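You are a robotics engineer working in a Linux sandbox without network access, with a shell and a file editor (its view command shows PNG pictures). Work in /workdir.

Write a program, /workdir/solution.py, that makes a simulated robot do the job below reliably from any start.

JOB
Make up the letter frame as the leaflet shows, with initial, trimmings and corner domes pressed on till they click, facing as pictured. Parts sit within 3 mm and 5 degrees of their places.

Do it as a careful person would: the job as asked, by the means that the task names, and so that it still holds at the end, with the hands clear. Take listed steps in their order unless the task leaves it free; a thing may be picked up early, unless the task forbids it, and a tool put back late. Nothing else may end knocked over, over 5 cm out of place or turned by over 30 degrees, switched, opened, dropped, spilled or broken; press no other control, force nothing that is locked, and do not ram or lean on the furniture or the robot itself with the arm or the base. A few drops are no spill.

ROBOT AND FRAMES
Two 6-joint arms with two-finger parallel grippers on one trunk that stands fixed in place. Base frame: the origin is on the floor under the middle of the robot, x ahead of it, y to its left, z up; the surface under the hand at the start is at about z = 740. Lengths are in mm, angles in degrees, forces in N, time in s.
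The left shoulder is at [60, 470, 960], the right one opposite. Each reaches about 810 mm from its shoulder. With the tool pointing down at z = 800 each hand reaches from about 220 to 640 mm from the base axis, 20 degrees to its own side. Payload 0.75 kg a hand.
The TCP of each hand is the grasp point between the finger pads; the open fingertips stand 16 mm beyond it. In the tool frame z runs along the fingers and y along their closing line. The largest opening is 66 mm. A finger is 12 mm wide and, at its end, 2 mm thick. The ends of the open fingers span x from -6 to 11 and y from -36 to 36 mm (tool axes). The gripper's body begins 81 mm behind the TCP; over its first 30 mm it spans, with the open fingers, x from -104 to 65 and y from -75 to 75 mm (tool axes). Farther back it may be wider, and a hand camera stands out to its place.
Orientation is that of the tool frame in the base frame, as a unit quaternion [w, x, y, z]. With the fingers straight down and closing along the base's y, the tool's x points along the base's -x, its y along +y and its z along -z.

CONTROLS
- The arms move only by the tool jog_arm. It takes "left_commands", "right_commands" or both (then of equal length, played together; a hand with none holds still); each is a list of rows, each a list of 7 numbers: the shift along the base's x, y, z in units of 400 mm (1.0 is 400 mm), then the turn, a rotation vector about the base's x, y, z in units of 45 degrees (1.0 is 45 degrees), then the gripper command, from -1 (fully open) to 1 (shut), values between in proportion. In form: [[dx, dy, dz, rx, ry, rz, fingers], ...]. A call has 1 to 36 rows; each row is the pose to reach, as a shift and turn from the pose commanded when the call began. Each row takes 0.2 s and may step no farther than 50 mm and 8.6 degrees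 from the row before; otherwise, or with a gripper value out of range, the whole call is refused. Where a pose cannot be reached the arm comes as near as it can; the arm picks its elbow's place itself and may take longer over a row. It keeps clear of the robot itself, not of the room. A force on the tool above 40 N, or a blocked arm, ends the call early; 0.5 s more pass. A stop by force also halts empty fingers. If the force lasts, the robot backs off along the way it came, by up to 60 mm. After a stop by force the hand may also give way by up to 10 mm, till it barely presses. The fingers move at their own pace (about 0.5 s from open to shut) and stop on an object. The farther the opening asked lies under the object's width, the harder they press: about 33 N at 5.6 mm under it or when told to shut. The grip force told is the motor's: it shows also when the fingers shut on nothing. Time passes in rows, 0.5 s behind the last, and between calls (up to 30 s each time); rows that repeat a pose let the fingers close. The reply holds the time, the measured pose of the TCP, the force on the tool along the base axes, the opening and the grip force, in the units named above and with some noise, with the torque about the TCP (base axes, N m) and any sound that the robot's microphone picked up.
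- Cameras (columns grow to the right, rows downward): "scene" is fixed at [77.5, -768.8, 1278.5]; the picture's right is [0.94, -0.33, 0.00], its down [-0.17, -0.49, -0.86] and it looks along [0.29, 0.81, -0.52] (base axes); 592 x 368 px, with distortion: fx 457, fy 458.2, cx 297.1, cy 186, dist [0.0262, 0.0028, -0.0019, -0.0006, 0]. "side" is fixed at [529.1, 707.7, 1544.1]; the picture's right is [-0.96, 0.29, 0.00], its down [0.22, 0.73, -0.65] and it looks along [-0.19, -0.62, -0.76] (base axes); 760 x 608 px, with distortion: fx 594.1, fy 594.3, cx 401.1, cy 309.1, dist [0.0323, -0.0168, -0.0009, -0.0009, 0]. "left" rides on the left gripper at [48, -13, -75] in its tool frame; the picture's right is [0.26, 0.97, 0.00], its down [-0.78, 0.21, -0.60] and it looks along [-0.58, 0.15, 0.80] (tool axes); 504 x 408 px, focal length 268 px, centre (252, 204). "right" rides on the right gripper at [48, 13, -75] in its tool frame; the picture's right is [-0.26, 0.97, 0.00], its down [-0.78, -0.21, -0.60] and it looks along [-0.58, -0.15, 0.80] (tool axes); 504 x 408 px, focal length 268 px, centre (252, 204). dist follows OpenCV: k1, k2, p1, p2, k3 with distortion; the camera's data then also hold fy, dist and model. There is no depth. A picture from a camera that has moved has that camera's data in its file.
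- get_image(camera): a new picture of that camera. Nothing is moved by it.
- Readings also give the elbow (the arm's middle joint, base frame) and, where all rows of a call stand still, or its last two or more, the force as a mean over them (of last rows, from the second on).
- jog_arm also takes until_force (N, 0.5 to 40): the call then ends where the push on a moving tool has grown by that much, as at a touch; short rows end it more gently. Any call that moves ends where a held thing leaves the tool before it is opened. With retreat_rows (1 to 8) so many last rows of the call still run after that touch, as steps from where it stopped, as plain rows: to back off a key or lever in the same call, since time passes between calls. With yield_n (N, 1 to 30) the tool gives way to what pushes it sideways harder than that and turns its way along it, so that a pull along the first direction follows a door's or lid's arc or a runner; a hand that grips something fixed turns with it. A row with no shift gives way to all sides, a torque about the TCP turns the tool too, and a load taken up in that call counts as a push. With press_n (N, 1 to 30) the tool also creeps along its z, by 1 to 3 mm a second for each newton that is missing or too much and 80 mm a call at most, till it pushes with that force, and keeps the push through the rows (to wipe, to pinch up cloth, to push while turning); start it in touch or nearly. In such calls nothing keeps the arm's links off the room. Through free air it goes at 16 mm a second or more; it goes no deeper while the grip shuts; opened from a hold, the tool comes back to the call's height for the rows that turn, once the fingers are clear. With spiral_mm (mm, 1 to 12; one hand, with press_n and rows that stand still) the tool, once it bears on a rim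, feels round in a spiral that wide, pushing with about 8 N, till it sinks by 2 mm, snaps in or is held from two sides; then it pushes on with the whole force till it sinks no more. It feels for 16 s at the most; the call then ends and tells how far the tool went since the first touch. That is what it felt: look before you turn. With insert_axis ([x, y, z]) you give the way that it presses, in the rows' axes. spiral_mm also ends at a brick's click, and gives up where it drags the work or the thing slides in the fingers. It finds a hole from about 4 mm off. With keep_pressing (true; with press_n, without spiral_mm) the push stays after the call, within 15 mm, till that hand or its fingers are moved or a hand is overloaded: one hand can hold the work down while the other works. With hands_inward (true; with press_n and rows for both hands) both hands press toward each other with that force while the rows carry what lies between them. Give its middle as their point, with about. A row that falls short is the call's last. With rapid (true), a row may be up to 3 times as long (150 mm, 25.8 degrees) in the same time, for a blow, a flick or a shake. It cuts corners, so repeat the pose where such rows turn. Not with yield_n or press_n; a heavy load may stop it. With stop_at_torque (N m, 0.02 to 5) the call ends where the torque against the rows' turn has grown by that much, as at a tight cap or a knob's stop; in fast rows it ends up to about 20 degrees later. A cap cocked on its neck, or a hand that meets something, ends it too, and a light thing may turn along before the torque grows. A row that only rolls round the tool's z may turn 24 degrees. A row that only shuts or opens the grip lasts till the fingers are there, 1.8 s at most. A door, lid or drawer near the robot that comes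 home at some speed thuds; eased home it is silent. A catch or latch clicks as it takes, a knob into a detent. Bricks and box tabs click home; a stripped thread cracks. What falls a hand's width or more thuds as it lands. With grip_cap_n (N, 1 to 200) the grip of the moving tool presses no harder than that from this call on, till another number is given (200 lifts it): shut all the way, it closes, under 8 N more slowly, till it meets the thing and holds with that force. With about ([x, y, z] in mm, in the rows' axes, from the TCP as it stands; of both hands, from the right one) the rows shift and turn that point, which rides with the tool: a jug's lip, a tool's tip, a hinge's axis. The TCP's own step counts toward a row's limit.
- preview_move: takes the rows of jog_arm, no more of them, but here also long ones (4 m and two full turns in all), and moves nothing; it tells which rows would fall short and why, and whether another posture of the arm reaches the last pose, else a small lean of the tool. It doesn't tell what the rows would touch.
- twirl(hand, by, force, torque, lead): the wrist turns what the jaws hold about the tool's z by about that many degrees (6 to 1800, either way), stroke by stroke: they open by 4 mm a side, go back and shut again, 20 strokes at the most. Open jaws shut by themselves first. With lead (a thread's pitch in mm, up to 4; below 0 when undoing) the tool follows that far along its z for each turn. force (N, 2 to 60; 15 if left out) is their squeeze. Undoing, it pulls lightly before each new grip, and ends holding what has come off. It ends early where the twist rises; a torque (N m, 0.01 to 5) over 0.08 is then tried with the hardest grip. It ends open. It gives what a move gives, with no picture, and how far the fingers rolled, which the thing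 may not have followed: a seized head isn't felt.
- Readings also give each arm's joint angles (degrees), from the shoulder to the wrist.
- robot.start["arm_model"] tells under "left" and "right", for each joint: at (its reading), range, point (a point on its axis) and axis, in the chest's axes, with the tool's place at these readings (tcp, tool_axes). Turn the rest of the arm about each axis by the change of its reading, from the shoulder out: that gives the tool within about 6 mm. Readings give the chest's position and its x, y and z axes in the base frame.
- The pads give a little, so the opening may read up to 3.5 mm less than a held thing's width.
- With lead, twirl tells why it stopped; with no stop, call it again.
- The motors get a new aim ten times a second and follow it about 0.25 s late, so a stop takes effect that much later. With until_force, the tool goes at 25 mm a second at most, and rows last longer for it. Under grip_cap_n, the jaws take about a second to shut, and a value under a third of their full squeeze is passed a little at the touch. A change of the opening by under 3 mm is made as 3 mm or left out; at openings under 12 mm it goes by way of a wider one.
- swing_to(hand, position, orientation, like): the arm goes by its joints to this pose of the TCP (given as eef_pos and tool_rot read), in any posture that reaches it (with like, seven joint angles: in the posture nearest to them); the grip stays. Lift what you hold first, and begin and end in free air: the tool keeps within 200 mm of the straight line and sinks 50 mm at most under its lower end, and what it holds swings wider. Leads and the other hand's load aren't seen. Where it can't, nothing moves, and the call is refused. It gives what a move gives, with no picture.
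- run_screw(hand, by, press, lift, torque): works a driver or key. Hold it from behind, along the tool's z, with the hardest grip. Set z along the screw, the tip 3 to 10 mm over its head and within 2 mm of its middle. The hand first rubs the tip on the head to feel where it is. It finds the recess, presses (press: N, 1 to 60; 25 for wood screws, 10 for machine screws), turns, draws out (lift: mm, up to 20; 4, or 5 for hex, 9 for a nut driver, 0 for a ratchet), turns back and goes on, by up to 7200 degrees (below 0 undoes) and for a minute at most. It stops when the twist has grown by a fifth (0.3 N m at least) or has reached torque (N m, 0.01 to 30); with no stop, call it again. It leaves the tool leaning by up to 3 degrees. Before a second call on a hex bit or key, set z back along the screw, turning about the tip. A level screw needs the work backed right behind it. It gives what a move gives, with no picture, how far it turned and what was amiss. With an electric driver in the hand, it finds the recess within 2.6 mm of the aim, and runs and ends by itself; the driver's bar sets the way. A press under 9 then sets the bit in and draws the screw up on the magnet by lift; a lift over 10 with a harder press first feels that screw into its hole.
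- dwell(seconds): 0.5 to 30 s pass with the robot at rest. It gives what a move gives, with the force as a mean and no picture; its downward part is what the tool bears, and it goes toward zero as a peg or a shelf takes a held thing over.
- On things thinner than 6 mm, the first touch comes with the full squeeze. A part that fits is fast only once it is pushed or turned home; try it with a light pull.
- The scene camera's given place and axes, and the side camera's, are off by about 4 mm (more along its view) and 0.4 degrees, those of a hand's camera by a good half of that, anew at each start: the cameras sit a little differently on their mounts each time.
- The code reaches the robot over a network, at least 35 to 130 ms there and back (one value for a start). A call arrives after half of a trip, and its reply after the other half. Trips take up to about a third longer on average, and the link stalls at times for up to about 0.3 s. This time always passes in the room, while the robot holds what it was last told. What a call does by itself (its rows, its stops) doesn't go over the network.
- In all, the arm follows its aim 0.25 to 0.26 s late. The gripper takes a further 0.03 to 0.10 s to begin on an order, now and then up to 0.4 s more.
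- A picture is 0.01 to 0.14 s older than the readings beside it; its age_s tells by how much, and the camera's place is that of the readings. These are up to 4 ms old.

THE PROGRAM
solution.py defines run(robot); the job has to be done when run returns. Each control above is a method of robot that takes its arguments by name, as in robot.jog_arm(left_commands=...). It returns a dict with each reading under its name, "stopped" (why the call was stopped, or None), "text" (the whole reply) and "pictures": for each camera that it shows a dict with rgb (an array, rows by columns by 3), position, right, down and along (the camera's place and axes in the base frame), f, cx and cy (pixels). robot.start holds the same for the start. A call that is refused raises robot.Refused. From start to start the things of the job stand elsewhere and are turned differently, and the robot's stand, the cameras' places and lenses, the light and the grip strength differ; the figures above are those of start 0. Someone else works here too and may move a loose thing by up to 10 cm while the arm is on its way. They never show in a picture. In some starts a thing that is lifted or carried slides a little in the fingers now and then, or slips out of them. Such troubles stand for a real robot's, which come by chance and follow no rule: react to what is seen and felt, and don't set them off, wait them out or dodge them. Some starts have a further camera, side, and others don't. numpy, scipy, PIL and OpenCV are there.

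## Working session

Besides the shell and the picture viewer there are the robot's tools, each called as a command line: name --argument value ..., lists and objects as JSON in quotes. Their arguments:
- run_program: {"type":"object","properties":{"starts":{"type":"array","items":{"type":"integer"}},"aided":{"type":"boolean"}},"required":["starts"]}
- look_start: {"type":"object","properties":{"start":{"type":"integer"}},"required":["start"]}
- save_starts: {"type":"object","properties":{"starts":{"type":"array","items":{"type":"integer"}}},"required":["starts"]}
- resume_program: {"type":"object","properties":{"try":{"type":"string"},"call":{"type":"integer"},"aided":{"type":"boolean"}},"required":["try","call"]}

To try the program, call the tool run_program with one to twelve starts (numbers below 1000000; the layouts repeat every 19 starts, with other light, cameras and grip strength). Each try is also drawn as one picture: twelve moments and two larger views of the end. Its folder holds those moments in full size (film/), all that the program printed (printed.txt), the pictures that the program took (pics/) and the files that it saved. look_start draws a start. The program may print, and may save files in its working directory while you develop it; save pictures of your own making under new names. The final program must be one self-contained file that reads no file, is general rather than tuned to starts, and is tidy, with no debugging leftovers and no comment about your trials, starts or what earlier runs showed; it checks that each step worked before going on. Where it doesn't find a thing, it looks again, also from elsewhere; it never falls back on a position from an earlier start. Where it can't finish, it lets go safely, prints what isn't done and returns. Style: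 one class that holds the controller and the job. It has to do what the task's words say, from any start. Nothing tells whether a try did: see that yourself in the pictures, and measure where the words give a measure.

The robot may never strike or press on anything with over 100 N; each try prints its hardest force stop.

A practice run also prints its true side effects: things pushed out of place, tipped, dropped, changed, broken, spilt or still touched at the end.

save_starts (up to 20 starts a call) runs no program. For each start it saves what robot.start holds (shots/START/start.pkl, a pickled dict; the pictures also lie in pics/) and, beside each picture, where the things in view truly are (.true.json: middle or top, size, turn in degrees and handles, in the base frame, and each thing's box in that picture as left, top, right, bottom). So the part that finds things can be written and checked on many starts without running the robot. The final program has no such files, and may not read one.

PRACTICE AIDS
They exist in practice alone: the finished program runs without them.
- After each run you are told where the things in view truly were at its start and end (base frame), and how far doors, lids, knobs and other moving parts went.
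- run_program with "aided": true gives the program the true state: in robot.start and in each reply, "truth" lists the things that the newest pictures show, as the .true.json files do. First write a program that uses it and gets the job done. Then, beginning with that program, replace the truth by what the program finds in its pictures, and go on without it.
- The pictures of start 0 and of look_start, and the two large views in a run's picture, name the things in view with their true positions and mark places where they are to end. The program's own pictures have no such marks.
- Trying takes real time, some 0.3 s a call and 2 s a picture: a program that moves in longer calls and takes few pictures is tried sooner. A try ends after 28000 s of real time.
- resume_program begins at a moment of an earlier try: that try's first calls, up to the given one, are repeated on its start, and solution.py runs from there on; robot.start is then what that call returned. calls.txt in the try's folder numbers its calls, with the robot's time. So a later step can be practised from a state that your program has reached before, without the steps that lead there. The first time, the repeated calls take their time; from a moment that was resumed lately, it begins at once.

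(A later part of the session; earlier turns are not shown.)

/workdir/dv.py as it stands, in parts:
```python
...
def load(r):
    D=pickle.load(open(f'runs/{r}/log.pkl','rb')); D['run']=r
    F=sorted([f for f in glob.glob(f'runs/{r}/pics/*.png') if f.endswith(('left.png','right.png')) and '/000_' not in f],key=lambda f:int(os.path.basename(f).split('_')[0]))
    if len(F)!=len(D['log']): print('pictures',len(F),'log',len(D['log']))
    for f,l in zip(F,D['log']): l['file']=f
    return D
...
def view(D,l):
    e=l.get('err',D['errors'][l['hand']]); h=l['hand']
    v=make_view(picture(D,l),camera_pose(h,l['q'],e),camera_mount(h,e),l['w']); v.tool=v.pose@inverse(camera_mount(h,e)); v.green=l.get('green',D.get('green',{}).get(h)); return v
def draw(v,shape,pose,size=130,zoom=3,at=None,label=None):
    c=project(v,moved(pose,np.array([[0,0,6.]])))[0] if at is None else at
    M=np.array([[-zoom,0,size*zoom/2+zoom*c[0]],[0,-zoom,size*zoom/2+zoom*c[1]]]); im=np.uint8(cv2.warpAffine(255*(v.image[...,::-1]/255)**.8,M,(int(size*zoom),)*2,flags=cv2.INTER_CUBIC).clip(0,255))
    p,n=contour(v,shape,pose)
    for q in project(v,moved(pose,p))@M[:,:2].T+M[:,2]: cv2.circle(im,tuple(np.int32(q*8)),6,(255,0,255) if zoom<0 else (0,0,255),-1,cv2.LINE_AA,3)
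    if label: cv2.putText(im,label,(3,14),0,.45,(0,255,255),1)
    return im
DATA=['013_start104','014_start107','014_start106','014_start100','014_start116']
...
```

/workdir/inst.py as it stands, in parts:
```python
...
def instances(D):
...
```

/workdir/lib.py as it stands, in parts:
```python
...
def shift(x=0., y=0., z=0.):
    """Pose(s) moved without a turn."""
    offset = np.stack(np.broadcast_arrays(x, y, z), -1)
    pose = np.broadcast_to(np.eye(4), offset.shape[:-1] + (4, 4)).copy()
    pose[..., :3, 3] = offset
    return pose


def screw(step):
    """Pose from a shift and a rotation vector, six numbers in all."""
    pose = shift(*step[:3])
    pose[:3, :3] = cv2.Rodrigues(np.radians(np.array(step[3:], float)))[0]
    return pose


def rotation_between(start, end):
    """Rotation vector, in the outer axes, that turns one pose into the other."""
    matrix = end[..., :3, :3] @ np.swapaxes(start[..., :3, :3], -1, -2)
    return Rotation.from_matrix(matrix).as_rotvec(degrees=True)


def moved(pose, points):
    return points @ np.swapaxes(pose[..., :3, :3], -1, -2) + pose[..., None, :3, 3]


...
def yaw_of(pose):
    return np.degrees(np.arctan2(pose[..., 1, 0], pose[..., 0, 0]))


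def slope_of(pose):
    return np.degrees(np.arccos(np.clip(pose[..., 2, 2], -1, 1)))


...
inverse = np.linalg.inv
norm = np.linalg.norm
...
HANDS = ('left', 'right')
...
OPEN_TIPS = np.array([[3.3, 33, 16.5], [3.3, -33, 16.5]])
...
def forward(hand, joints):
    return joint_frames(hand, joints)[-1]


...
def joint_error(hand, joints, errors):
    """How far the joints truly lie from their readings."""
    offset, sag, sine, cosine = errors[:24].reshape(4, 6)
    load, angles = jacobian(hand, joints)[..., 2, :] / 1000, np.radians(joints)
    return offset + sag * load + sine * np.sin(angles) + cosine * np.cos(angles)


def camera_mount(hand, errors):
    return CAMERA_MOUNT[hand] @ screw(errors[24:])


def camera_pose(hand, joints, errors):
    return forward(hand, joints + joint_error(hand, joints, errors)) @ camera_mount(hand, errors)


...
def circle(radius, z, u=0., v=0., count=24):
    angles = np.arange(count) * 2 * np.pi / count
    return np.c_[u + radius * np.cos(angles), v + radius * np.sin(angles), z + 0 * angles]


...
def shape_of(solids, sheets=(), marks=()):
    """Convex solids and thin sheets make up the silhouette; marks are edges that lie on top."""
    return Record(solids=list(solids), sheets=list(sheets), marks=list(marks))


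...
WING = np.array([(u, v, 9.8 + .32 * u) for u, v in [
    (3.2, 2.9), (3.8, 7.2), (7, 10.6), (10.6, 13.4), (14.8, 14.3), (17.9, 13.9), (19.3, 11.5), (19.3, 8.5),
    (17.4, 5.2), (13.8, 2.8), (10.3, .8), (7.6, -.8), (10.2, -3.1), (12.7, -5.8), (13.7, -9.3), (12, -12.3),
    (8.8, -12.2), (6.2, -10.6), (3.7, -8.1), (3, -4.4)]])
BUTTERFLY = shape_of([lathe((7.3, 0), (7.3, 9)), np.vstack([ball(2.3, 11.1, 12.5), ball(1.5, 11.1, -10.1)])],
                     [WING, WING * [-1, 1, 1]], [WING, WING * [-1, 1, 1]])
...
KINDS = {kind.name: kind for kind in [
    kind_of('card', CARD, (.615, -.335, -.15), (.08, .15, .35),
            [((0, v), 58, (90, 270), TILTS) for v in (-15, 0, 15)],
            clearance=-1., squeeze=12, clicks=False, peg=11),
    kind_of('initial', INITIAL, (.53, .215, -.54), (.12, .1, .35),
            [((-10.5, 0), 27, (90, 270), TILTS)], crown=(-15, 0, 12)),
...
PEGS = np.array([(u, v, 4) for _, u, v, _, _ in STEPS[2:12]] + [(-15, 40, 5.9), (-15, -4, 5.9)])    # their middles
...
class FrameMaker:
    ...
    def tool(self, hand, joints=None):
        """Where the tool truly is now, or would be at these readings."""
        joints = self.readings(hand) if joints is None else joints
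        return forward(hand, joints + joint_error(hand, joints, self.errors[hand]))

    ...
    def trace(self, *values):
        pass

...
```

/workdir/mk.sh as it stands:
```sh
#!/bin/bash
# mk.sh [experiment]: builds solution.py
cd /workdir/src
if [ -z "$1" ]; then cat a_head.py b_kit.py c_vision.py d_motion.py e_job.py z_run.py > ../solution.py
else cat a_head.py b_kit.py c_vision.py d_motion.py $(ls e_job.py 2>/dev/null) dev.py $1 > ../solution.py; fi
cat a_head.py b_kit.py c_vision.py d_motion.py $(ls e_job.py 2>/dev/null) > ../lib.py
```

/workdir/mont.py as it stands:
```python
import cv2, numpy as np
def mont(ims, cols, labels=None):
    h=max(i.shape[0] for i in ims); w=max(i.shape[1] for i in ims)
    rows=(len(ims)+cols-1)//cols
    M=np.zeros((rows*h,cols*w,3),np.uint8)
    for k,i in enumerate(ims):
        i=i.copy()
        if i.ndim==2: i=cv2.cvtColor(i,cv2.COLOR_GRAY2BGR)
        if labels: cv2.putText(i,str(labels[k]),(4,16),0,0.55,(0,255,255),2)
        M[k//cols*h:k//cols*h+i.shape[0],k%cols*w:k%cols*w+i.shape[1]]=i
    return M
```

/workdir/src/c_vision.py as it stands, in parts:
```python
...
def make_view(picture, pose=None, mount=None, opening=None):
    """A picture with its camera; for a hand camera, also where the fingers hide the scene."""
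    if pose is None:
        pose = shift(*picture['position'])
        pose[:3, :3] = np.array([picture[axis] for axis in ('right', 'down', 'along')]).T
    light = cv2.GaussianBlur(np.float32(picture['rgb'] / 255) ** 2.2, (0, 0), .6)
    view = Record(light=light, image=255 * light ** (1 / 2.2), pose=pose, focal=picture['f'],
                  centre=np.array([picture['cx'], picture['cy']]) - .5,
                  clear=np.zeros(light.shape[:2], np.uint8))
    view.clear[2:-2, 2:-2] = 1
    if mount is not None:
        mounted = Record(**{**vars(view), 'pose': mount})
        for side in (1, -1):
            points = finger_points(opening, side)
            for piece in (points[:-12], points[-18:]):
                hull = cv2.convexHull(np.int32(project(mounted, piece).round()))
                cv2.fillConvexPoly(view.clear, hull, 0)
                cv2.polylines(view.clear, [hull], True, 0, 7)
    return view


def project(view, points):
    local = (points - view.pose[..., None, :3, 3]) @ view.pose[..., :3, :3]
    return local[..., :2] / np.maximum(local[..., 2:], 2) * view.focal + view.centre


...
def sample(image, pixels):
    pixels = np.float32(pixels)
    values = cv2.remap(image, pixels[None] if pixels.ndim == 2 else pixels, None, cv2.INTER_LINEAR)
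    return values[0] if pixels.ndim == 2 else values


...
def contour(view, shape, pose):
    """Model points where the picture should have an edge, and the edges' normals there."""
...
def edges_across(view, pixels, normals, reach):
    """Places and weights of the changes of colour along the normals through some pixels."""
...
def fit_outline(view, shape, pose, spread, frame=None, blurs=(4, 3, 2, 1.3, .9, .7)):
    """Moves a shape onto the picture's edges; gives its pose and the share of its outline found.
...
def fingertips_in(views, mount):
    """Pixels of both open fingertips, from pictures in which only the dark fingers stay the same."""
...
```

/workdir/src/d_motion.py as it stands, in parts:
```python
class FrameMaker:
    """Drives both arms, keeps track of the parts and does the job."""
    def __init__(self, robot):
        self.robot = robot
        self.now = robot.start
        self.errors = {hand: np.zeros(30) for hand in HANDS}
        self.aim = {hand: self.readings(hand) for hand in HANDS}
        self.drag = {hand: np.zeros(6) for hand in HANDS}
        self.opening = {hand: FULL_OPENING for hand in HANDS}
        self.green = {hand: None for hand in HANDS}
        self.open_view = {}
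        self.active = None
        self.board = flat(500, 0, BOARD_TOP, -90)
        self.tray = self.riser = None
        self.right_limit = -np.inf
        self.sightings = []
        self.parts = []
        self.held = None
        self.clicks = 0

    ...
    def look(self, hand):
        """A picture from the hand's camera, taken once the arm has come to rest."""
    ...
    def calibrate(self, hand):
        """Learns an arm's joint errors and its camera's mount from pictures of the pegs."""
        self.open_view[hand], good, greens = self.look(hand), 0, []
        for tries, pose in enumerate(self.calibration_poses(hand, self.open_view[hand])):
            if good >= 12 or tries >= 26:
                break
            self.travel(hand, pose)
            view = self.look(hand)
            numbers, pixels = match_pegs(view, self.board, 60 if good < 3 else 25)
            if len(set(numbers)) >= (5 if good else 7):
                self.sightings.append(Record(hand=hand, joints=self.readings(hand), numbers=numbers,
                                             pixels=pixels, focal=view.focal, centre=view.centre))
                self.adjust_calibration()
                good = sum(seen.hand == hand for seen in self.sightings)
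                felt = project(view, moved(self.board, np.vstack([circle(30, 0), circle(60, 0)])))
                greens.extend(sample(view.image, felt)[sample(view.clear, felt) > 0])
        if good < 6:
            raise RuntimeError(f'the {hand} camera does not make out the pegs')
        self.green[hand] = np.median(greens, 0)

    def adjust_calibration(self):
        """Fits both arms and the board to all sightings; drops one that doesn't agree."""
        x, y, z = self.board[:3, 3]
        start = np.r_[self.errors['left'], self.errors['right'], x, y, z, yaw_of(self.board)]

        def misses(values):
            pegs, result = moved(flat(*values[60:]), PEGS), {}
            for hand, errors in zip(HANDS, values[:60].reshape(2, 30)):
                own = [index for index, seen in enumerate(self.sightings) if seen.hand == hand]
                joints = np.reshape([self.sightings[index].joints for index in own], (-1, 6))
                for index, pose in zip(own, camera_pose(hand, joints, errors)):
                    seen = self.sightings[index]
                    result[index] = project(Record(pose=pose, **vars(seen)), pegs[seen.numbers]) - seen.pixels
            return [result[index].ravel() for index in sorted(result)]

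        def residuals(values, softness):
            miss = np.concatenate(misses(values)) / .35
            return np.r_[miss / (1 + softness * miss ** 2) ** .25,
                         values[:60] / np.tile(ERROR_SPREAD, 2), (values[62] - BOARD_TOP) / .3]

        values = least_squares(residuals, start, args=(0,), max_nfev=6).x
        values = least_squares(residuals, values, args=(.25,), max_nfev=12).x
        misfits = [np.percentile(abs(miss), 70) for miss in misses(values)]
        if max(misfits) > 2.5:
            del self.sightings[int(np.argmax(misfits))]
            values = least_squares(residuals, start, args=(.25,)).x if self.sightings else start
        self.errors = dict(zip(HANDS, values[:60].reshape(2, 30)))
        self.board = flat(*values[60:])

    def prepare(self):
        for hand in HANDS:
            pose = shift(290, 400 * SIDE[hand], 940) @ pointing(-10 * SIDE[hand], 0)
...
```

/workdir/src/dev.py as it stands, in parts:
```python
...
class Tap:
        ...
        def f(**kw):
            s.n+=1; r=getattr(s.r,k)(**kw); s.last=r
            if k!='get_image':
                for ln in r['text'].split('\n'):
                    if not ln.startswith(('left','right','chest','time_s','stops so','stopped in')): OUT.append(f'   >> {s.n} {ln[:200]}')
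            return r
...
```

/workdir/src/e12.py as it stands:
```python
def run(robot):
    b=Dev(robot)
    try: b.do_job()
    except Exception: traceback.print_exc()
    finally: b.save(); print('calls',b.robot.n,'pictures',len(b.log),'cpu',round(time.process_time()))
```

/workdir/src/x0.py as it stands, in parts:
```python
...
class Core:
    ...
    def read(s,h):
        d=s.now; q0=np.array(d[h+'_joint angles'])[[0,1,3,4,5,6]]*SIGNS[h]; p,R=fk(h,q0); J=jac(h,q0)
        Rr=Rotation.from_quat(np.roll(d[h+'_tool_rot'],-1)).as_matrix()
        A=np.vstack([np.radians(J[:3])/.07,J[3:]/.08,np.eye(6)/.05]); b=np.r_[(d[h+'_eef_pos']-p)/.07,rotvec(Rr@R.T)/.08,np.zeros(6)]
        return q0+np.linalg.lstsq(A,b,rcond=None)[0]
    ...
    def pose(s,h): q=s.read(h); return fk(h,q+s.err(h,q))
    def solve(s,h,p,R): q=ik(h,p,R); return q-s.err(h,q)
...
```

```bash
cd /workdir; cat > t32.py <<'E'
from dv import *
for r in ['019_start19','019_start21']:
    D=load(r); L=D['log']; T={int(l.split()[0]):l.split() for l in open(f'runs/{r}/trace.txt') if ' shut ' in l}
    for i,l in enumerate(L):
        if l['n'] in T:
            k=KINDS[l['name']]; v=view(D,l); c=[p for n,p,d in l['parts'] if n==l['name']]; p=min(c,key=lambda p:norm(p[:2,3]-v.tool[:2,3])); o=f"{r} {l['n']} {k.name[:8]:8} felt {T[l['n']][2]:5}"
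            for m in (L[i-2],L[i-1],l):
                v=view(D,m); best=[]
                for dz in range(-6,7,1):
                    ray=p[:3,3]-v.pose[:3,3]; q,s=fit_outline(v,k.shape,shift(*ray/ray[2]*dz)@p,[3,3,.01,.1,.1,3]); best.append((s,dz,q))
                s,dz,q=max(best,key=lambda b:b[0]); o+=f" | {m['tag'][:4]} d{norm(ray):.0f} dz {dz:2d} s {s:.2f}"
            print(o)
E
python3 t32.py
```

```text
019_start19 177 large ro felt 0.97  | insp d167 dz  0 s 0.88 | pick d139 dz  0 s 0.88 | pick d105 dz  0 s 0.86
019_start19 251 small ro felt 1.08  | insp d164 dz  0 s 0.89 | pick d137 dz  0 s 0.88 | pick d103 dz  1 s 0.78
019_start19 333 medium r felt 1.17  | insp d166 dz -1 s 0.88 | pick d139 dz  0 s 0.86 | pick d104 dz  0 s 0.79
019_start19 394 small ro felt 0.88  | insp d178 dz  0 s 0.91 | pick d138 dz  0 s 0.88 | pick d103 dz  1 s 0.77
019_start19 452 large ro felt 1.26  | insp d170 dz  0 s 0.90 | pick d136 dz  0 s 0.87 | pick d105 dz  1 s 0.77
019_start19 532 butterfl felt 1.08  | insp d174 dz -4 s 0.75 | pick d142 dz -3 s 0.72 | pick d104 dz -1 s 0.55
019_start19 613 leaf spr felt 1.79  | insp d181 dz  0 s 0.78 | pick d128 dz  1 s 0.77 | pick d104 dz  3 s 0.70
019_start21 173 large ro felt -2.67 | insp d170 dz  1 s 0.84 | pick d132 dz  0 s 0.83 | pick d97 dz -1 s 0.79
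019_start21 259 small ro felt -1.57 | insp d161 dz  0 s 0.83 | pick d131 dz  0 s 0.79 | pick d100 dz  0 s 0.69
019_start21 338 medium r felt -2.17 | insp d164 dz  0 s 0.83 | pick d136 dz -1 s 0.82 | pick d98 dz -1 s 0.72
019_start21 402 small ro felt -2.85 | insp d175 dz -1 s 0.84 | pick d130 dz -2 s 0.78 | pick d98 dz -1 s 0.60
019_start21 421 large ro felt -1.87 | insp d154 dz  1 s 0.83 | pick d133 dz  0 s 0.83 | pick d99 dz  0 s 0.76
019_start21 474 butterfl felt -2.75 | insp d174 dz -1 s 0.70 | pick d129 dz -1 s 0.67 | pick d98 dz  4 s 0.52
019_start21 530 leaf spr felt -2.24 | insp d182 dz -3 s 0.68 | pick d130 dz  0 s 0.74 | pick d99 dz -6 s 0.00
```

```bash
cd /workdir; python3 - <<'E'
p='src/d_motion.py'; s=open(p).read()
s=s.replace('''        self.sightings = []
''','''        self.sightings = []
        self.fingertips = {}
''')
s=s.replace('''        self.open_view[hand], good, greens = self.look(hand), 0, []''','''        self.open_view[hand], good, greens, views = self.look(hand), 0, [], []''')
s=s.replace('''            view = self.look(hand)
            numbers, pixels''','''            view = self.look(hand)
            views.append(view)
            numbers, pixels''')
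s=s.replace('''        self.green[hand] = np.median(greens, 0)
''','''        self.green[hand] = np.median(greens, 0)
        for _ in range(2):
            self.fingertips[hand] = Record(pixels=fingertips_in(views, camera_mount(hand, self.errors[hand])),
                                           focal=view.focal, centre=view.centre)
            self.adjust_calibration()
''')
s=s.replace('''            return np.r_[miss / (1 + softness * miss ** 2) ** .25,
''','''            errors = dict(zip(HANDS, values[:60].reshape(2, 30)))
            tips = [project(Record(pose=camera_mount(hand, errors[hand]), **vars(seen)), OPEN_TIPS) - seen.pixels
                    for hand, seen in self.fingertips.items()]
            return np.r_[miss / (1 + softness * miss ** 2) ** .25, np.ravel(tips) / .25,
''')
open(p,'w').write(s)
p='src/c_vision.py'; s=open(p).read()
s=s.replace("cv2.polylines(view.clear, [hull], True, 0, 7)","cv2.polylines(view.clear, [hull], True, 0, 5)")
open(p,'w').write(s)
E
./mk.sh e12.py; cat >> dv.py <<'E'

def recal(D):
    b=FrameMaker.__new__(FrameMaker); b.errors=dict(D['errors']); b.board=D['board']; b.sightings=list(D['sight']); b.fingertips={}
    for _ in range(2):
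        for h in HANDS:
            V=[view(D,l) for l in D['log'] if l['hand']==h and l['tag'] in('cal','calibrate') and l['w']>65]
            b.fingertips[h]=Record(pixels=fingertips_in(V,camera_mount(h,b.errors[h])),focal=267.5,centre=V[0].centre)
        b.adjust_calibration()
    D['old']=D['errors']; D['errors']=b.errors; D['board']=b.board
    for l in D['log']: l['old']=l.pop('err',None)
    return b
E
cat > t32.py <<'E'
from dv import *
for r in ['019_start19','019_start21']:
    D=load(r); b=recal(D); L=D['log']; T={int(l.split()[0]):l.split() for l in open(f'runs/{r}/trace.txt') if ' shut ' in l}
    for h in HANDS:
        M=[project(Record(pose=camera_pose(h,x.joints,b.errors[h]),**vars(x)),moved(b.board,PEGS)[x.numbers])-x.pixels for x in b.sightings if x.hand==h]
        print(h,np.sqrt((np.vstack(M)**2).mean()),D['old'][h][24:],b.errors[h][24:],(project(Record(pose=camera_mount(h,b.errors[h]),**vars(b.fingertips[h])),OPEN_TIPS)-b.fingertips[h].pixels).ravel())
    for i,l in enumerate(L):
        if l['n'] in T:
            k=KINDS[l['name']]; v=view(D,l); c=[p for n,p,d in l['parts'] if n==l['name']]; p=min(c,key=lambda p:norm(p[:2,3]-v.tool[:2,3]))
            h=l['hand']; old=forward(h,l['q']+joint_error(h,l['q'],l['old'])); felt=float(T[l['n']][2])+v.tool[2,3]-old[2,3]
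            o=f"{r} {l['n']} {k.name[:8]:8} felt {felt:5.1f}"
            for m in (L[i-1],l):
                v=view(D,m); best=[]
                for dz in np.arange(-5,5.1,.5):
                    ray=p[:3,3]-v.pose[:3,3]; q,s=fit_outline(v,k.shape,shift(*ray/ray[2]*dz)@p,[3,3,.01,.1,.1,3]); best.append((s,dz,q))
                s,dz,q=max(best,key=lambda b:b[0]); o+=f" | d{norm(ray):.0f} dz {dz:4.1f} s {s:.2f}"
            q,s=fit_outline(v,k.shape,shift(*ray/ray[2]*(felt+.7))@p,[3,3,.7,.1,.1,8]); print(o,f' fit {s:.2f} {q[2,3]-744:.1f}')
E
python3 t32.py
```

```text
left 0.23934897446749337 [ 1.03  3.09  3.89 -0.31  0.08  0.04] [ 0.89  3.14  3.67 -0.34  0.14  0.  ] [ 0.09 -0.05 -0.14 -0.06]
right 0.21387001540401016 [-0.66  1.47  2.29 -0.17  0.03  0.03] [-0.9   2.07  1.19 -0.18  0.1   0.01] [ 0.02 -0.12 -0.52  0.1 ]
019_start19 177 large ro felt   0.2 | d139 dz  0.5 s 0.88 | d106 dz  0.5 s 0.87  fit 0.87 0.5
019_start19 251 small ro felt   0.1 | d137 dz  0.5 s 0.88 | d103 dz  1.0 s 0.78  fit 0.77 1.0
019_start19 333 medium r felt   0.4 | d140 dz  0.0 s 0.87 | d105 dz  0.0 s 0.77  fit 0.79 -0.2
019_start19 394 small ro felt  -0.1 | d138 dz  0.0 s 0.87 | d103 dz  1.5 s 0.74  fit 0.58 -2.4
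019_start19 452 large ro felt   0.3 | d136 dz  0.5 s 0.88 | d105 dz  1.0 s 0.78  fit 0.78 0.9
019_start19 532 butterfl felt   0.0 | d142 dz -3.0 s 0.73 | d104 dz -1.5 s 0.57  fit 0.49 3.0
019_start19 613 leaf spr felt   1.0 | d128 dz  1.0 s 0.77 | d104 dz  1.0 s 0.70  fit 0.63 2.3
left 0.23999744905973341 [ 1.65  1.04  3.91 -0.26  0.12  0.07] [ 1.96  1.27  3.55 -0.27 -0.09  0.32] [ 0.29  0.08 -0.08 -0.2 ]
right 0.3585052340523068 [-0.79  1.71  4.57 -0.02  0.05  0.01] [-1.1   0.87  5.03 -0.13  0.02  0.2 ] [-0.06 -0.03 -0.18 -0.07]
019_start21 173 large ro felt  -1.9 | d132 dz  0.0 s 0.83 | d97 dz -1.0 s 0.77  fit 0.78 -0.9
019_start21 259 small ro felt  -0.9 | d130 dz -0.5 s 0.81 | d100 dz  0.0 s 0.69  fit 0.70 0.4
019_start21 338 medium r felt  -1.7 | d136 dz -1.5 s 0.82 | d98 dz -1.0 s 0.74  fit 0.74 -1.0
019_start21 402 small ro felt  -2.1 | d130 dz -1.5 s 0.79 | d98 dz  0.0 s 0.68  fit 0.42 -4.9
019_start21 421 large ro felt  -1.5 | d133 dz -0.5 s 0.84 | d98 dz -0.5 s 0.74  fit 0.75 -0.3
019_start21 474 butterfl felt  -2.0 | d129 dz -1.5 s 0.68 | d98 dz  3.0 s 0.58  fit 0.39 -1.6
019_start21 530 leaf spr felt  -1.4 | d130 dz  0.0 s 0.74 | d99 dz  3.0 s 0.51  fit 0.44 -0.6
```

```bash
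cd /workdir; cat > t33.py <<'E'
from dv import *
ims=[]
for r,ns in [('019_start19',(517,532,536,597,613,617)),('019_start21',(None,474,None,530))]:
    D=load(r); b=recal(D); L=D['log']
    I=[i for i,l in enumerate(L) if l['n'] in ns]
    if r[-2:]=='21': I=[I[0]-1,I[0],I[1]-1,I[1]]
    for i in I:
        l=L[i]; k=KINDS[l['name']]; v=view(D,l); c=[p for n,p,d in l['parts'] if n==l['name']]; p=c[0]
        if l['held']: p=v.tool@l['held'][1]
        F=[fit_outline(v,k.shape,shift(x,y,0)@p,[3,3,.7,.3,.3,8]) for x in(-2,0,2) for y in(-2,0,2)]; q,s=max(F,key=lambda f:f[1])
        print(r,l['n'],k.name,np.array([f[1] for f in F]),(q-p)[:3,3],yaw_of(q)-yaw_of(p),len(contour(v,k.shape,q)[0]))
        ims.append(draw(v,k.shape,q,size=140,zoom=1.87,label=f"{l['n']} {s:.2f}"))
cv2.imwrite('v/a.png',np.vstack([np.hstack(ims[i:i+5]) for i in (0,5)]))
E
python3 t33.py
```

```text
019_start19 517 butterfly [0.69 0.7  0.69 0.68 0.69 0.69 0.69 0.69 0.7 ] [-1.   -0.45 -1.26] -0.2632581690644429 327
019_start19 532 butterfly [0.3  0.57 0.45 0.39 0.51 0.41 0.32 0.4  0.37] [-0.35 -0.24 -0.13] 3.5386604722016557 257
019_start19 536 butterfly [0.56 0.55 0.41 0.55 0.48 0.41 0.36 0.37 0.41] [-1.   -0.29 -0.21] 1.519816664521045 260
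019_start19 597 leaf sprig [0.77 0.77 0.77 0.77 0.77 0.76 0.77 0.76 0.77] [-0.   -0.7   0.61] -0.3569801895571416 148
019_start19 613 leaf sprig [0.2  0.13 0.17 0.68 0.67 0.19 0.68 0.69 0.15] [ 2.71 -3.53  0.47] 0.41875288660460797 19
019_start19 617 leaf sprig [0.94 0.94 0.93 0.94 0.94 0.22 0.27 0.26 0.3 ] [ 0.26 -0.75 -0.09] 0.6548689726993757 19
019_start21 458 butterfly [0.67 0.67 0.67 0.68 0.68 0.67 0.67 0.67 0.67] [ 0.4   0.15 -0.92] 0.036139583068006687 328
019_start21 474 butterfly [0.34 0.36 0.21 0.37 0.48 0.31 0.56 0.56 0.43] [ 1.7  -1.75  2.51] -0.9435504152477563 276
019_start21 507 leaf sprig [0.73 0.74 0.73 0.74 0.74 0.74 0.74 0.74 0.73] [ 0.38  0.58 -0.23] -0.6394335204496215 136
019_start21 530 leaf sprig [0.47 0.31 0.32 0.47 0.47 0.44 0.47 0.21 0.17] [ 1.17 -0.3   0.03] 1.4507909241364487 18
```

View /workdir/v/a.png

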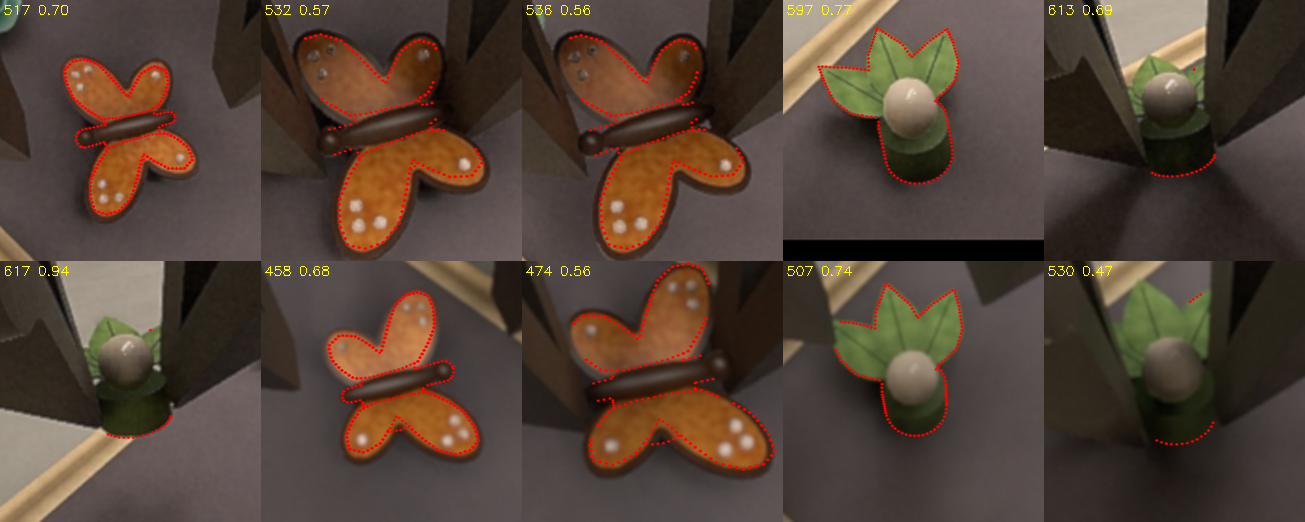

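```bash
cd /workdir; cat inst.py; cat shp2.py | cut -c1-250
```

```text
from dv import *
REF=dict(large0=(410.5,-234,0.15),large1=(284.36,-277.18,70.15),small0=(357.88,-169.22,30.15),small1=(456.04,-356.32,140.15),medium=(336.97,-342,10.15),sprig=(476,-184,50.15),fly=(462,-298.3,-34.5),white=(416.4,-177.4,110),blue=(291.8,-219.2,-13),yellow=(343.7,-284.3,42),dome0=(277.41,-334.8,0),dome1=(403.63,-291.73,0),dome2=(350.99,-226.83,0),dome3=(298.24,-161.93,0))
def instances(D):
    T=D['log'][[l['tag'] for l in D['log']].index('survey')+6]['truth']
    TT={}
    for l in D['log']:
        if l['tag']=='survey':
            for t in l['truth']: TT[(t['name'],round(t['centre'][0]/10),round(t['centre'][1]/10))]=t
    M=[t for t in TT.values() if t['name']=='corner dome']; yaw=M[0]['yaw']; c=np.mean([t['centre'] for t in M],0)
    tray=flat(c[0],c[1],744,yaw)@inverse(flat(332.5,-254,744,-97))
    return {k:tray@flat(x,y,744,a-97) for k,(x,y,a) in REF.items()}
def top(v,pose,z,half=26,s=8):
    g=np.mgrid[half*s:-half*s:-1,-half*s:half*s]/s; P=np.stack([g[1],g[0],np.full_like(g[0],z)],-1)
    return sample(v.image,project(v,moved(pose,P.reshape(-1,3))).reshape(*P.shape[:2],2))
if __name__=='__main__':
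    ims=[];lab=[]
    for k,z in(('large1',14),('medium',13),('small0',12),('sprig',11),('fly',12)):
        C=[]
        for r in DATA[:4]:
            D=load(r); I=instances(D)
            for l in D['log']:
                if l['tag'].startswith(k):
                    v=view(D,l); d=v.pose[:3,3]-I[k][:3,3]; C.append((d[2]/norm(d),v,I[k],r))
        C.sort(key=lambda c:-c[0])
        for c in C[:2]:
            im=np.uint8(255*(top(c[1],c[2],z,half=30,s=7)[...,::-1]/255)**.7).copy()
            for g in range(-30,31,10):
                for h in range(-30,31,10): cv2.drawMarker(im,(210+7*g,210+7*h),(0,255,255),cv2.MARKER_CROSS,6)
            ims.append(im); lab.append(f'{k} {c[3][-3:]} {np.degrees(np.arccos(c[0])):.0f}')
    cv2.imwrite('v/a.png',mont(ims[::2]+ims[1::2],5,lab[::2]+lab[1::2]))
from shp import *
SEED=seed()
def V32(x):
    v=Record(**vars(x['v'])); v.light=np.float32(v.light); v.image=255*v.light**(1/2.2); return v
def regular(k,p,p0):
    if BUILD[k] is rose:
        r,z=p[:N],p[N:2*N]; d2=lambda a:np.roll(a,1)+np.roll(a,-1)-2*a
        return np.r_[d2(r)/1.,d2(z)/.25,(p[2*N:]-p0[2*N:])/[1,1,1,.3,.5,.5,1,.5]]
    p0=SEED[k]
    return (p-p0)/(.25 if k!='fly' else np.r_[2,.2,2,.5,.3,1,1,.3,1,1,np.full(len(p)-10,.4)])
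def bundle(P,OUT,blurs,minscore):
    P0={k:p.copy() for k,p in P.items()}
    for blur in blurs:
        col={}; n=0
        def alloc(key,m):
            nonlocal n
            if key not in col: col[key]=n; n+=m
            return col[key]+np.arange(m)
        SH={k:BUILD[k](p) for k,p in P.items()}; VV={k:verts(s) for k,s in SH.items()}
        dV={k:np.array([(verts(BUILD[k](p+e))-VV[k])/.01 for e in .01*np.eye(len(p))]) for k,p in P.items()}
        H=np.zeros((2400,2400)); g=np.zeros(2400); stat={k:[] for k in P}
        def add(ix,J,r): H[np.ix_(ix,ix)]+=J.T@J; g[ix]+=J.T@r
        for k,p in P.items():
            r0=regular(k,p,P0[k]); add(alloc(k,len(p)),np.array([(regular(k,p+e,P0[k])-r0)/.01 for e in .01*np.eye(len(p))]).T,-r0)
        for ri,R in enumerate(OUT):
            R.setdefault('d',{k:np.zeros(3) for k in R['I']})
            for k in R['I']:
                sg=np.array([.1,.1,.3]) if kind(k) in('large','medium','small','dome') else np.array([2,2,4.])
                if kind(k)=='bead': sg[2]=.01
                if k=='sprig': sg[2]=.4
                if kind(k)=='dome': sg[2]=.01
                add(alloc((ri,k),3),np.diag(1/sg),-R['d'][k]/sg)
            for vi,x in enumerate(R['V']):
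                if x['score']<minscore: continue
                v=V32(x); iv=alloc((ri,vi),6); F=x['W']@x['c']; sg=np.array([5,5,4,.6,.6,1.5]); add(iv,np.diag(1/sg),-np.r_[(F-x['c'])[:3,3],rotation_between(x['c'],F)]/sg); sc=[]
                for k in x['ks']:
                    kk=kind(k); loc=R['I'][k]@flat(*R['d'][k][:2],0,R['d'][k][2]); pose=x['W']@loc
                    a,b,t,nr=samples(v,SH[kk],pose)
                    if len(a)<15: continue
                    pt=VV[kk][a]*(1-t)+VV[kk][b]*t; W=moved(pose,pt); px=project(v,W)
                    G=np.stack([((project(v,W+e)-px)*nr).sum(1)/.01 for e in .01*np.eye(3)],1)
                    pl,w=edges_across(v,px,nr,np.ceil(2.5*blur)); lk=w*np.exp(-.5*(pl/blur)**2); tg=(lk*pl).sum(1)/(lk.sum(1)+1e-9); wt=np.sqrt(2*lk.sum(1)/(lk.sum(1)+.15))
                    Gl=G@pose[:3,:3]; Js=((dV[kk][:,a]*(1-t)+dV[kk][:,b]*t)*Gl).sum(-1).T
                    Gf=G@F[:3,:3]; Jv=np.c_[Gf,np.radians(np.cross(moved(inverse(F),W),Gf))]; Gi=G@(x['W']@R['I'][k])[:3,:3]
                    Ji=np.c_[Gi[:,:2],np.radians(np.cross(pt,Gl)[:,2])]
                    add(np.r_[alloc(kk,len(P[kk])),iv,alloc((ri,k),3)],np.c_[Js,Jv,Ji]*wt[:,None],tg*wt); stat[kk].append((lk.max(1).mean(),np.sqrt(np.average(tg**2,weights=wt**2+1e-9))))
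        d=np.linalg.solve(H[:n,:n],g[:n])
        for key,c in col.items():
            if key in P: P[key]=P[key]+d[c:c+len(P[key])]
            elif isinstance(key[1],str): OUT[key[0]]['d'][key[1]]+=d[c:c+3]
            else: x=OUT[key[0]]['V'][key[1]]; x['W']=x['W']@x['c']@screw(d[c:c+6])@inverse(x['c'])
        print(blur,{k:np.median(s,0).round(2).tolist() for k,s in stat.items()})
def refit(P,OUT):
    SH={k:BUILD[k](p) for k,p in P.items()}
    for R in OUT:
        m=np.median([(inverse(x['c'])@x['W']@x['c'])[:3,3] for x in R['V']],0)
        for x in R['V']:
            v=V32(x); I={k:R['I'][k]@flat(*R['d'][k][:2],0,R['d'][k][2]) for k in x['ks']}
            sh=S(*[[moved(I[k],y) for k in I for y in getattr(SH[kind(k)],a)] for a in('solids','sheets','marks')])
            best=fit_outline(v,sh,x['W'],[3,3,3,.5,.5,1],x['c'],(1.3,1))
            if best[1]<.6: best=max([best]+[fit_outline(v,sh,shift(*(m+d)),[3,3,3,.5,.5,1],x['c'],(6,4,3,2,1.3,1)) for d in np.vstack([np.eye(3)*4,-4*np.eye(3),np.eye(3)*8,-8*np.eye(3),np.zeros(3)])],key=lambda f:f[1])
            x['W'],x['score']=best
        d=np.array([(inverse(x['c'])@x['W']@x['c'])[:3,3] for x in R['V'] if x['score']>.55]); print(R['run'],len(d),'offset',d.mean(0),d.std(0),'score',np.percentile([x['score'] for x in R['V']],[0,10,50]))
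if __name__=='__main__':
    P,OUT=pickle.load(open('shp2.pkl','rb'))
    for R in OUT:
        I=instances(load(R['run'])); R['I']={k:I[k] for k in R['I']}; del R['d']
    bundle(P,OUT,(1,1,1),.66); refit(P,OUT); bundle(P,OUT,(1,.8,.8,.7,.7,.7),.66)
    pickle.dump((P,OUT),open('shp3.pkl','wb'))
    for k,p in P.items(): print(k,p.round(2 if k=='fly' else 1).tolist())
```

```bash
cd /workdir; cat > t33.py <<'E'
from dv import *
ims=[]; k=KINDS['butterfly']; S=shape_of([],[],[WING,WING*[-1,1,1]]); S.sheets=[WING,WING*[-1,1,1]]; S.marks=[]; V=[]
for r,ns in [('019_start19',(485,517,532,536)),('019_start21',(458,474))]:
    D=load(r); b=recal(D); L=D['log']
    for l in L:
        if l['n'] not in ns: continue
        v=view(D,l); p=[p for n,p,d in l['parts'] if n==l['name']][0]
        if l['held']: p=v.tool@l['held'][1]
        F=[fit_outline(v,k.shape,shift(x,y,0)@p,[3,3,1.5,2,2,8]) for x in(-2,0,2) for y in(-2,0,2)]; q,s=max(F,key=lambda f:f[1]); V.append((v,q))
        print(r,l['n'],s,(q-p)[:3,3],rotation_between(p,q))
        g=np.mgrid[180:-180:-1,-220:220]/10; P=np.stack([g[1],g[0],9.8+.32*abs(g[1])],-1)
        im=np.uint8(255*(sample(v.image,project(v,moved(q,P.reshape(-1,3))).reshape(*P.shape[:2],2))[...,::-1]/255)**.7).copy()
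        for u,w,_ in np.vstack([WING,WING*[-1,1,1]]): cv2.circle(im,(int(220+10*u),int(180-10*w)),1,(0,0,255),-1)
        for a in range(-20,21,5):
            for c in range(-15,16,5): cv2.drawMarker(im,(220+10*a,180+10*c),(0,255,255),cv2.MARKER_CROSS,4)
        ims.append(im)
pickle.dump(V,open('fly.pkl','wb'))
cv2.imwrite('v/a.png',np.vstack([np.hstack(ims[i:i+3]) for i in (0,3)]))
E
python3 t33.py
```

```text
019_start19 485 0.27443305442819593 [ 2.27 -1.52  0.42] [ 2.2   0.7  -5.69]
019_start19 517 0.7108995322356738 [-1.38 -0.41 -1.65] [ 0.33  1.3  -0.39]
019_start19 532 0.5150623368030102 [-0.11  0.42  1.69] [1.85 2.9  1.84]
019_start19 536 0.5683106403388699 [-1.51 -0.57 -1.19] [-1.37  2.42  0.62]
019_start21 458 0.6909844746511388 [ 0.29  0.45 -1.11] [1.4  0.83 0.26]
019_start21 474 0.565821868983376 [ 1.76 -1.75  2.63] [ 0.4  -0.69 -0.92]
```

View /workdir/v/a.png

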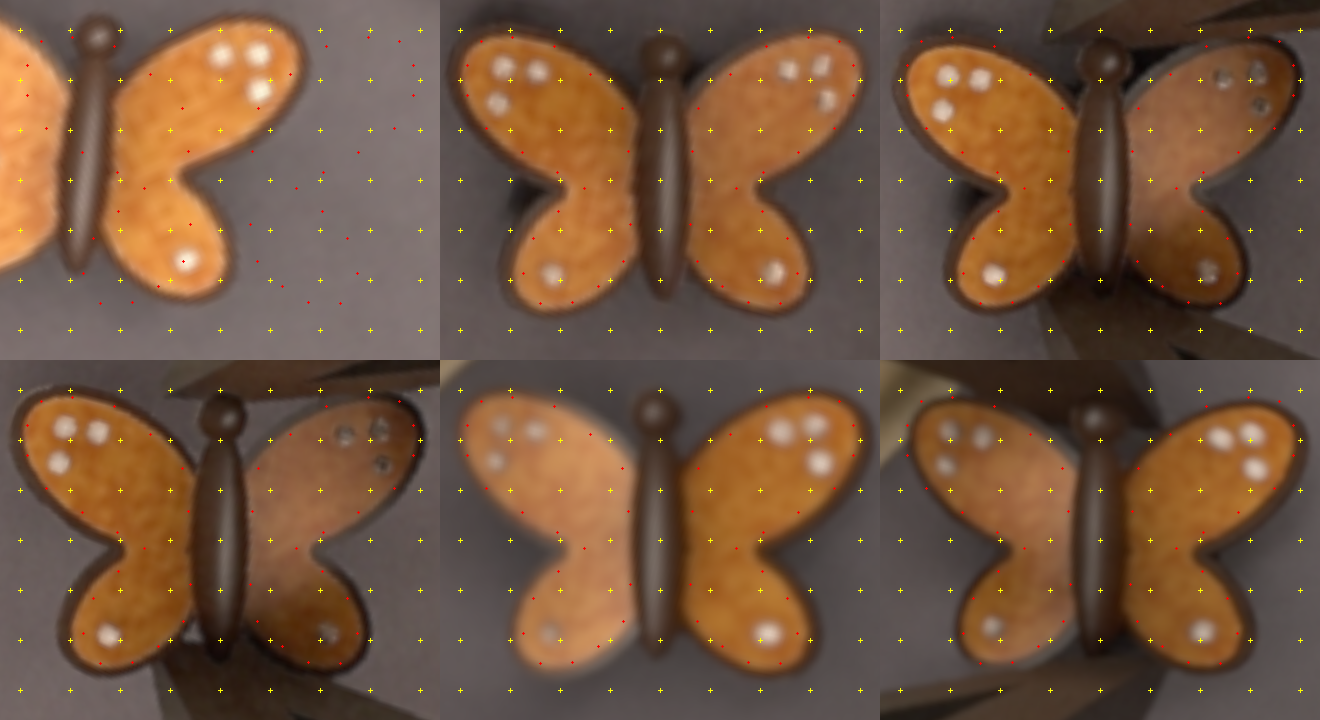

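```bash
cd /workdir; cat > t34.py <<'E'
from dv import *
V=pickle.load(open('fly.pkl','rb'))[1:]
for r in DATA[:4]:
    from inst import instances
    D=load(r); I=instances(D)
    for l in D['log']:
        if l['tag'].startswith('fly'):
            v=view(D,l); q,s=fit_outline(v,BUTTERFLY,I['fly'],[5,5,1,.3,.3,5])
            if s>.55: V.append((v,q))
print(len(V))
W0=np.array([(2.7,5.5),(6,9.7),(10,12.7),(14,14.2),(17.5,14.2),(19.3,12.3),(19.6,9.5),(18,5.8),(14.5,2.2),(9.5,-.8),(12.3,-3.5),(14.3,-7.5),(14.2,-10.8),(11.7,-12.4),(8,-11.8),(4.5,-9),(2.5,-6.3)])
P0=np.array([(12.6,11),(16,11.3),(16.5,7.8),(11.2,-9.3)])
T=np.roll(W0,-1,0)-np.roll(W0,1,0); N=T[:,::-1]*[-1,1]/norm(T,axis=1,keepdims=True)
def build(p,rim=True):
    w=W0+N*p[:17,None]; lift=lambda a,dz=0:np.c_[a,9.8+p[17]+dz+(.32+p[18]/20)*a[:,0]]; pe=P0+p[19:27].reshape(4,2)
    half=[lift(w)]+[lift(circle(1.15,0,*c,8)[:,:2],.3) for c in pe]; o=lift(w+N*(1+p[27]))
    return half+[h*[-1,1,1] for h in half]+([o,o*[-1,1,1]] if rim else [])
def pts(loops):
    A=[];B=[]
    for l in loops:
        n=np.roll(l,-1,0)
        for t in ((.5,) if len(l)==8 else (1/6,.5,5/6)): A.append(l*(1-t)+n*t); B.append(n-l)
    return np.vstack(A),np.vstack(B)
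p=np.zeros(28); Q=[q for v,q in V]
for blur in (3,2,2,1.3,1.3,1,1,.8,.8,.8):
    n=28+6*len(V); H=np.zeros((n,n)); g=np.zeros(n); sg=np.r_[np.full(17,.5),.01,1,np.full(8,.4),.2]; H[:28,:28]=np.diag(1/sg**2); g[:28]=-p/sg**2; sc=[]
    A,B=pts(build(p,blur<1.5)); dA=np.array([(pts(build(p+e,blur<1.5))[0]-A)/.01 for e in .01*np.eye(28)])
    for i,(v,q0) in enumerate(V):
        q=Q[i]; px=project(v,moved(q,A)); t=project(v,moved(q,A+.01*B))-px; nr=t[:,::-1]*[1,-1]/norm(t,axis=1,keepdims=True)
        G=np.stack([((project(v,moved(q,A+e))-px)*nr).sum(1)/.01 for e in .01*np.eye(3)],1)
        pl,w=edges_across(v,px,nr,np.ceil(2.5*blur)); lk=w*np.exp(-.5*(pl/blur)**2); tg=(lk*pl).sum(1)/(lk.sum(1)+1e-9); wt=np.sqrt(2*lk.sum(1)/(lk.sum(1)+.15))
        J=np.c_[(dA*G).sum(-1).T,G,np.radians(np.cross(A,G))]*wt[:,None]; ix=np.r_[:28,28+6*i:34+6*i]; H[np.ix_(ix,ix)]+=J.T@J; g[ix]+=J.T@(tg*wt)
        s6=np.array([2,2,1.5,.7,.7,3]); r6=np.r_[(inverse(q0)@q)[:3,3],Rotation.from_matrix(q[:3,:3]).as_rotvec(degrees=True)[:0],q[2,1]*57.3,-q[2,0]*57.3,0]
        H[ix[28:],ix[28:]]+=1/s6**2; g[ix[28:]]-=r6/s6**2; sc.append(lk.max(1).mean())
    d=np.linalg.solve(H,g); p+=d[:28]; Q=[q@screw(d[28+6*i:34+6*i]) for i,q in enumerate(Q)]
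print(np.array(sc)); print(p); L=build(p); print([tuple(x) for x in L[0][:,:2].round(1).tolist()],(P0+p[19:27].reshape(4,2)).round(1).tolist(),.32+p[18]/20,1+p[27]); print([tuple(x) for x in L[-2][:,:2].round(1).tolist()])
print(np.array([np.r_[(inverse(q0)@q)[:3,3],slope_of(q)] for (v,q0),q in zip(V,Q)]).T)
ims=[]
for (v,_),q in list(zip(V,Q))[:6]:
        g=np.mgrid[180:-180:-1,-220:220]/10; P=np.stack([g[1],g[0],np.where(abs(g[1])<2.5,11.5,9.8+(.32+p[18]/20)*abs(g[1]))],-1)
        im=np.uint8(255*(sample(v.image,project(v,moved(q,P.reshape(-1,3))).reshape(*P.shape[:2],2))[...,::-1]/255)**.7).copy()
        for u,w,_ in np.vstack(L): cv2.circle(im,(int(220+10*u),int(180-10*w)),1,(0,0,255),-1)
        for c in range(-15,16,5): cv2.drawMarker(im,(220,180+10*c),(0,255,255),cv2.MARKER_CROSS,4)
        ims.append(im)
cv2.imwrite('v/a.png',np.vstack([np.hstack(ims[i:i+3]) for i in (0,3)]))
E
python3 t34.py
```

```text
16
[0.78 0.63 0.63 0.77 0.6  0.74 0.69 0.72 0.74 0.73 0.75 0.76 0.71 0.78 0.64 0.7 ]
[-0.31  0.8   0.38  0.28  0.18  0.36 -0.04 -0.17 -1.05 -1.5  -0.65  0.02 -0.1  -0.02 -0.24  0.1  -0.71 -0.   -0.04  0.03  0.3   0.02  0.46  0.01  0.33 -0.06  0.15 -0.98]
[(3.0, 5.4), (5.4, 10.3), (9.8, 13.0), (13.9, 14.5), (17.6, 14.4), (19.6, 12.4), (19.6, 9.5), (17.9, 5.9), (13.9, 3.0), (8.1, -0.3), (11.8, -3.9), (14.3, -7.5), (14.1, -10.8), (11.7, -12.4), (8.1, -11.6), (4.4, -9.1), (3.2, -6.2)] [[12.6, 11.3], [16.0, 11.8], [16.5, 8.1], [11.1, -9.1]] 0.31782162574684064 0.020792412177234265
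[(3.0, 5.4), (5.4, 10.3), (9.8, 13.0), (13.9, 14.5), (17.6, 14.4), (19.6, 12.5), (19.6, 9.5), (17.9, 5.9), (13.9, 3.0), (8.1, -0.3), (11.8, -3.9), (14.3, -7.5), (14.1, -10.8), (11.7, -12.4), (8.1, -11.6), (4.4, -9.1), (3.2, -6.2)]
[[ 0.33  0.93 -0.26 -0.5  -1.92  0.33 -0.14 -0.01  0.8  -0.64  0.21  0.9  -0.19  0.07 -0.02  0.69]
 [-0.26 -0.17 -0.47  0.28  0.03 -1.16 -0.84 -1.54  0.16 -1.14 -0.96  0.17  1.51 -1.18  0.28  1.47]
 [-1.94 -3.49 -1.07 -2.02 -3.84 -0.75 -0.4  -2.01 -1.88 -1.34 -2.03 -2.12 -0.64 -2.18 -0.32 -1.16]
 [ 0.22  0.45  0.38  0.55  1.49  1.16  0.72  0.82  0.66  1.09  0.26  0.76  1.8   0.29  0.95  0.51]]
```

View /workdir/v/a.png

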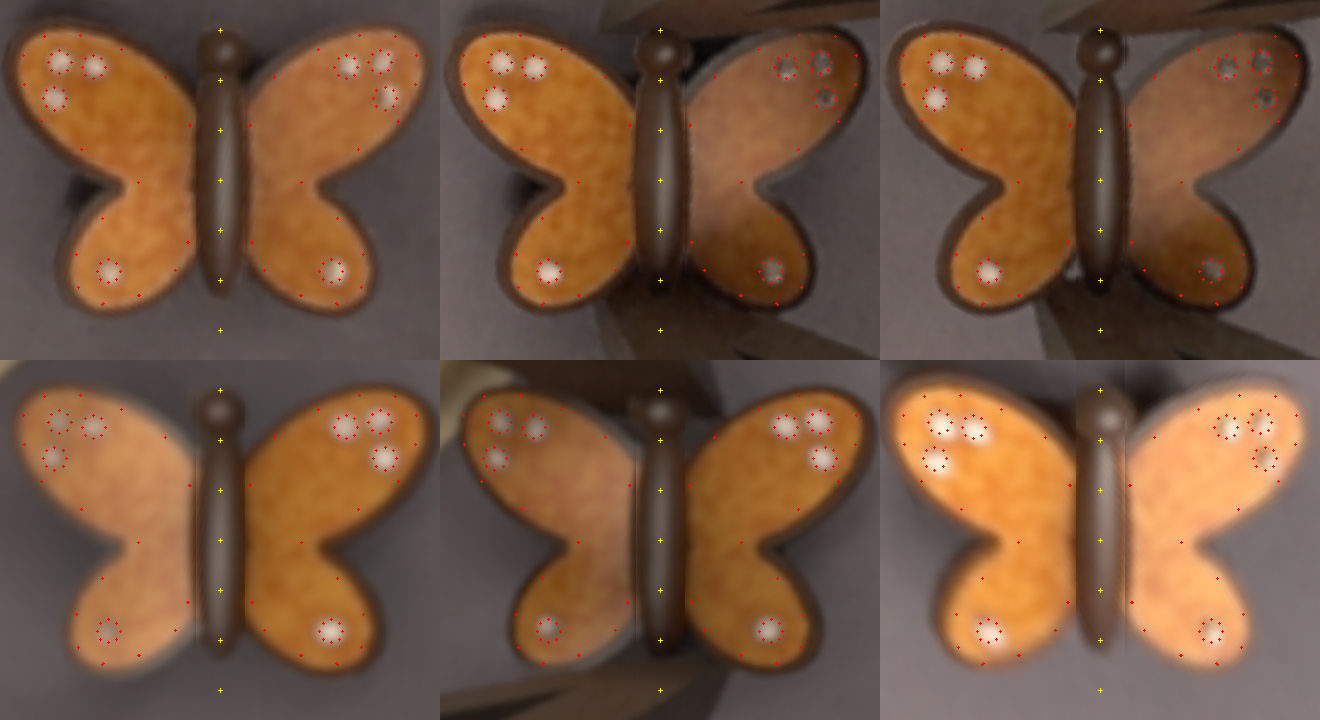

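```bash
cd /workdir; cat > t35.py <<'E'
from dv import *
from scipy.special import erf
for r in DATA+['019_start19','019_start21']:
    D=load(r)
    for h in HANDS:
        L=[l for l in D['log'] if l['hand']==h and l['tag'] in('cal','calibrate') and l['w']>65]
        mt=Record(pose=camera_mount(h,D['errors'][h]),focal=267.5,centre=np.array([251.5,203.5])); G=[]
        for sd in (1,-1):
          a,b=project(mt,np.array([[8.2+.255*d,sd*33,16.5-d] for d in (4,16)])); t=(b-a)/norm(b-a); n=t[::-1]*[1,-1]
          Y,X=np.mgrid[:408,:504]; P=np.stack([X,Y],-1)-a; s=P@t; o=P@n; m=(s>0)&(s<norm(b-a))&(abs(o)<7)
          for l in L:
            im=cv2.imread(l['file'])[...,1][m]/255.; sign=np.sign(np.corrcoef(im,o[m])[0,1])
            def f(p): 
                e=.5+.5*erf(sign*(o[m]-p[0]-p[1]*s[m]/30)/p[2]/2**.5); return (abs(p[3])**p[5]*(1-e)+abs(p[4])**p[5]*e)**(1/p[5])-im
            R=least_squares(f,[0,0,1,.15,.6,1.5],bounds=([-6,-5,.2,0,0,.3],[6,5,4,1,1,4]))
            if R.x[4]>2.5*R.x[3]: G.append((R.cost,R.x[2],R.x[5]))
        G=np.array(sorted(G)[:max(3,len(G)//2)]); print(r,h,'sigma %.2f gamma %.2f +- %.2f'%(np.median(G[:,1]),np.median(G[:,2]),G[:,2].std()))
E
python3 t35.py
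```

```text
013_start104 left sigma 1.25 gamma 0.30 +- 0.00
013_start104 right sigma 0.78 gamma 0.30 +- 0.31
014_start107 left sigma 0.46 gamma 0.30 +- 0.00
014_start107 right sigma 0.66 gamma 0.30 +- 0.00
014_start106 left sigma 0.48 gamma 0.30 +- 0.00
014_start106 right sigma 0.78 gamma 0.30 +- 1.25
014_start100 left sigma 0.63 gamma 0.30 +- 0.00
014_start100 right sigma 0.92 gamma 0.30 +- 0.00
014_start116 left sigma 1.03 gamma 0.30 +- 0.99
014_start116 right sigma 1.31 gamma 0.30 +- 0.77
019_start19 left sigma 0.55 gamma 0.30 +- 0.00
019_start19 right sigma 0.20 gamma 1.78 +- 1.26
019_start21 left sigma 0.49 gamma 0.30 +- 1.26
019_start21 right sigma 1.16 gamma 0.30 +- 1.02
```

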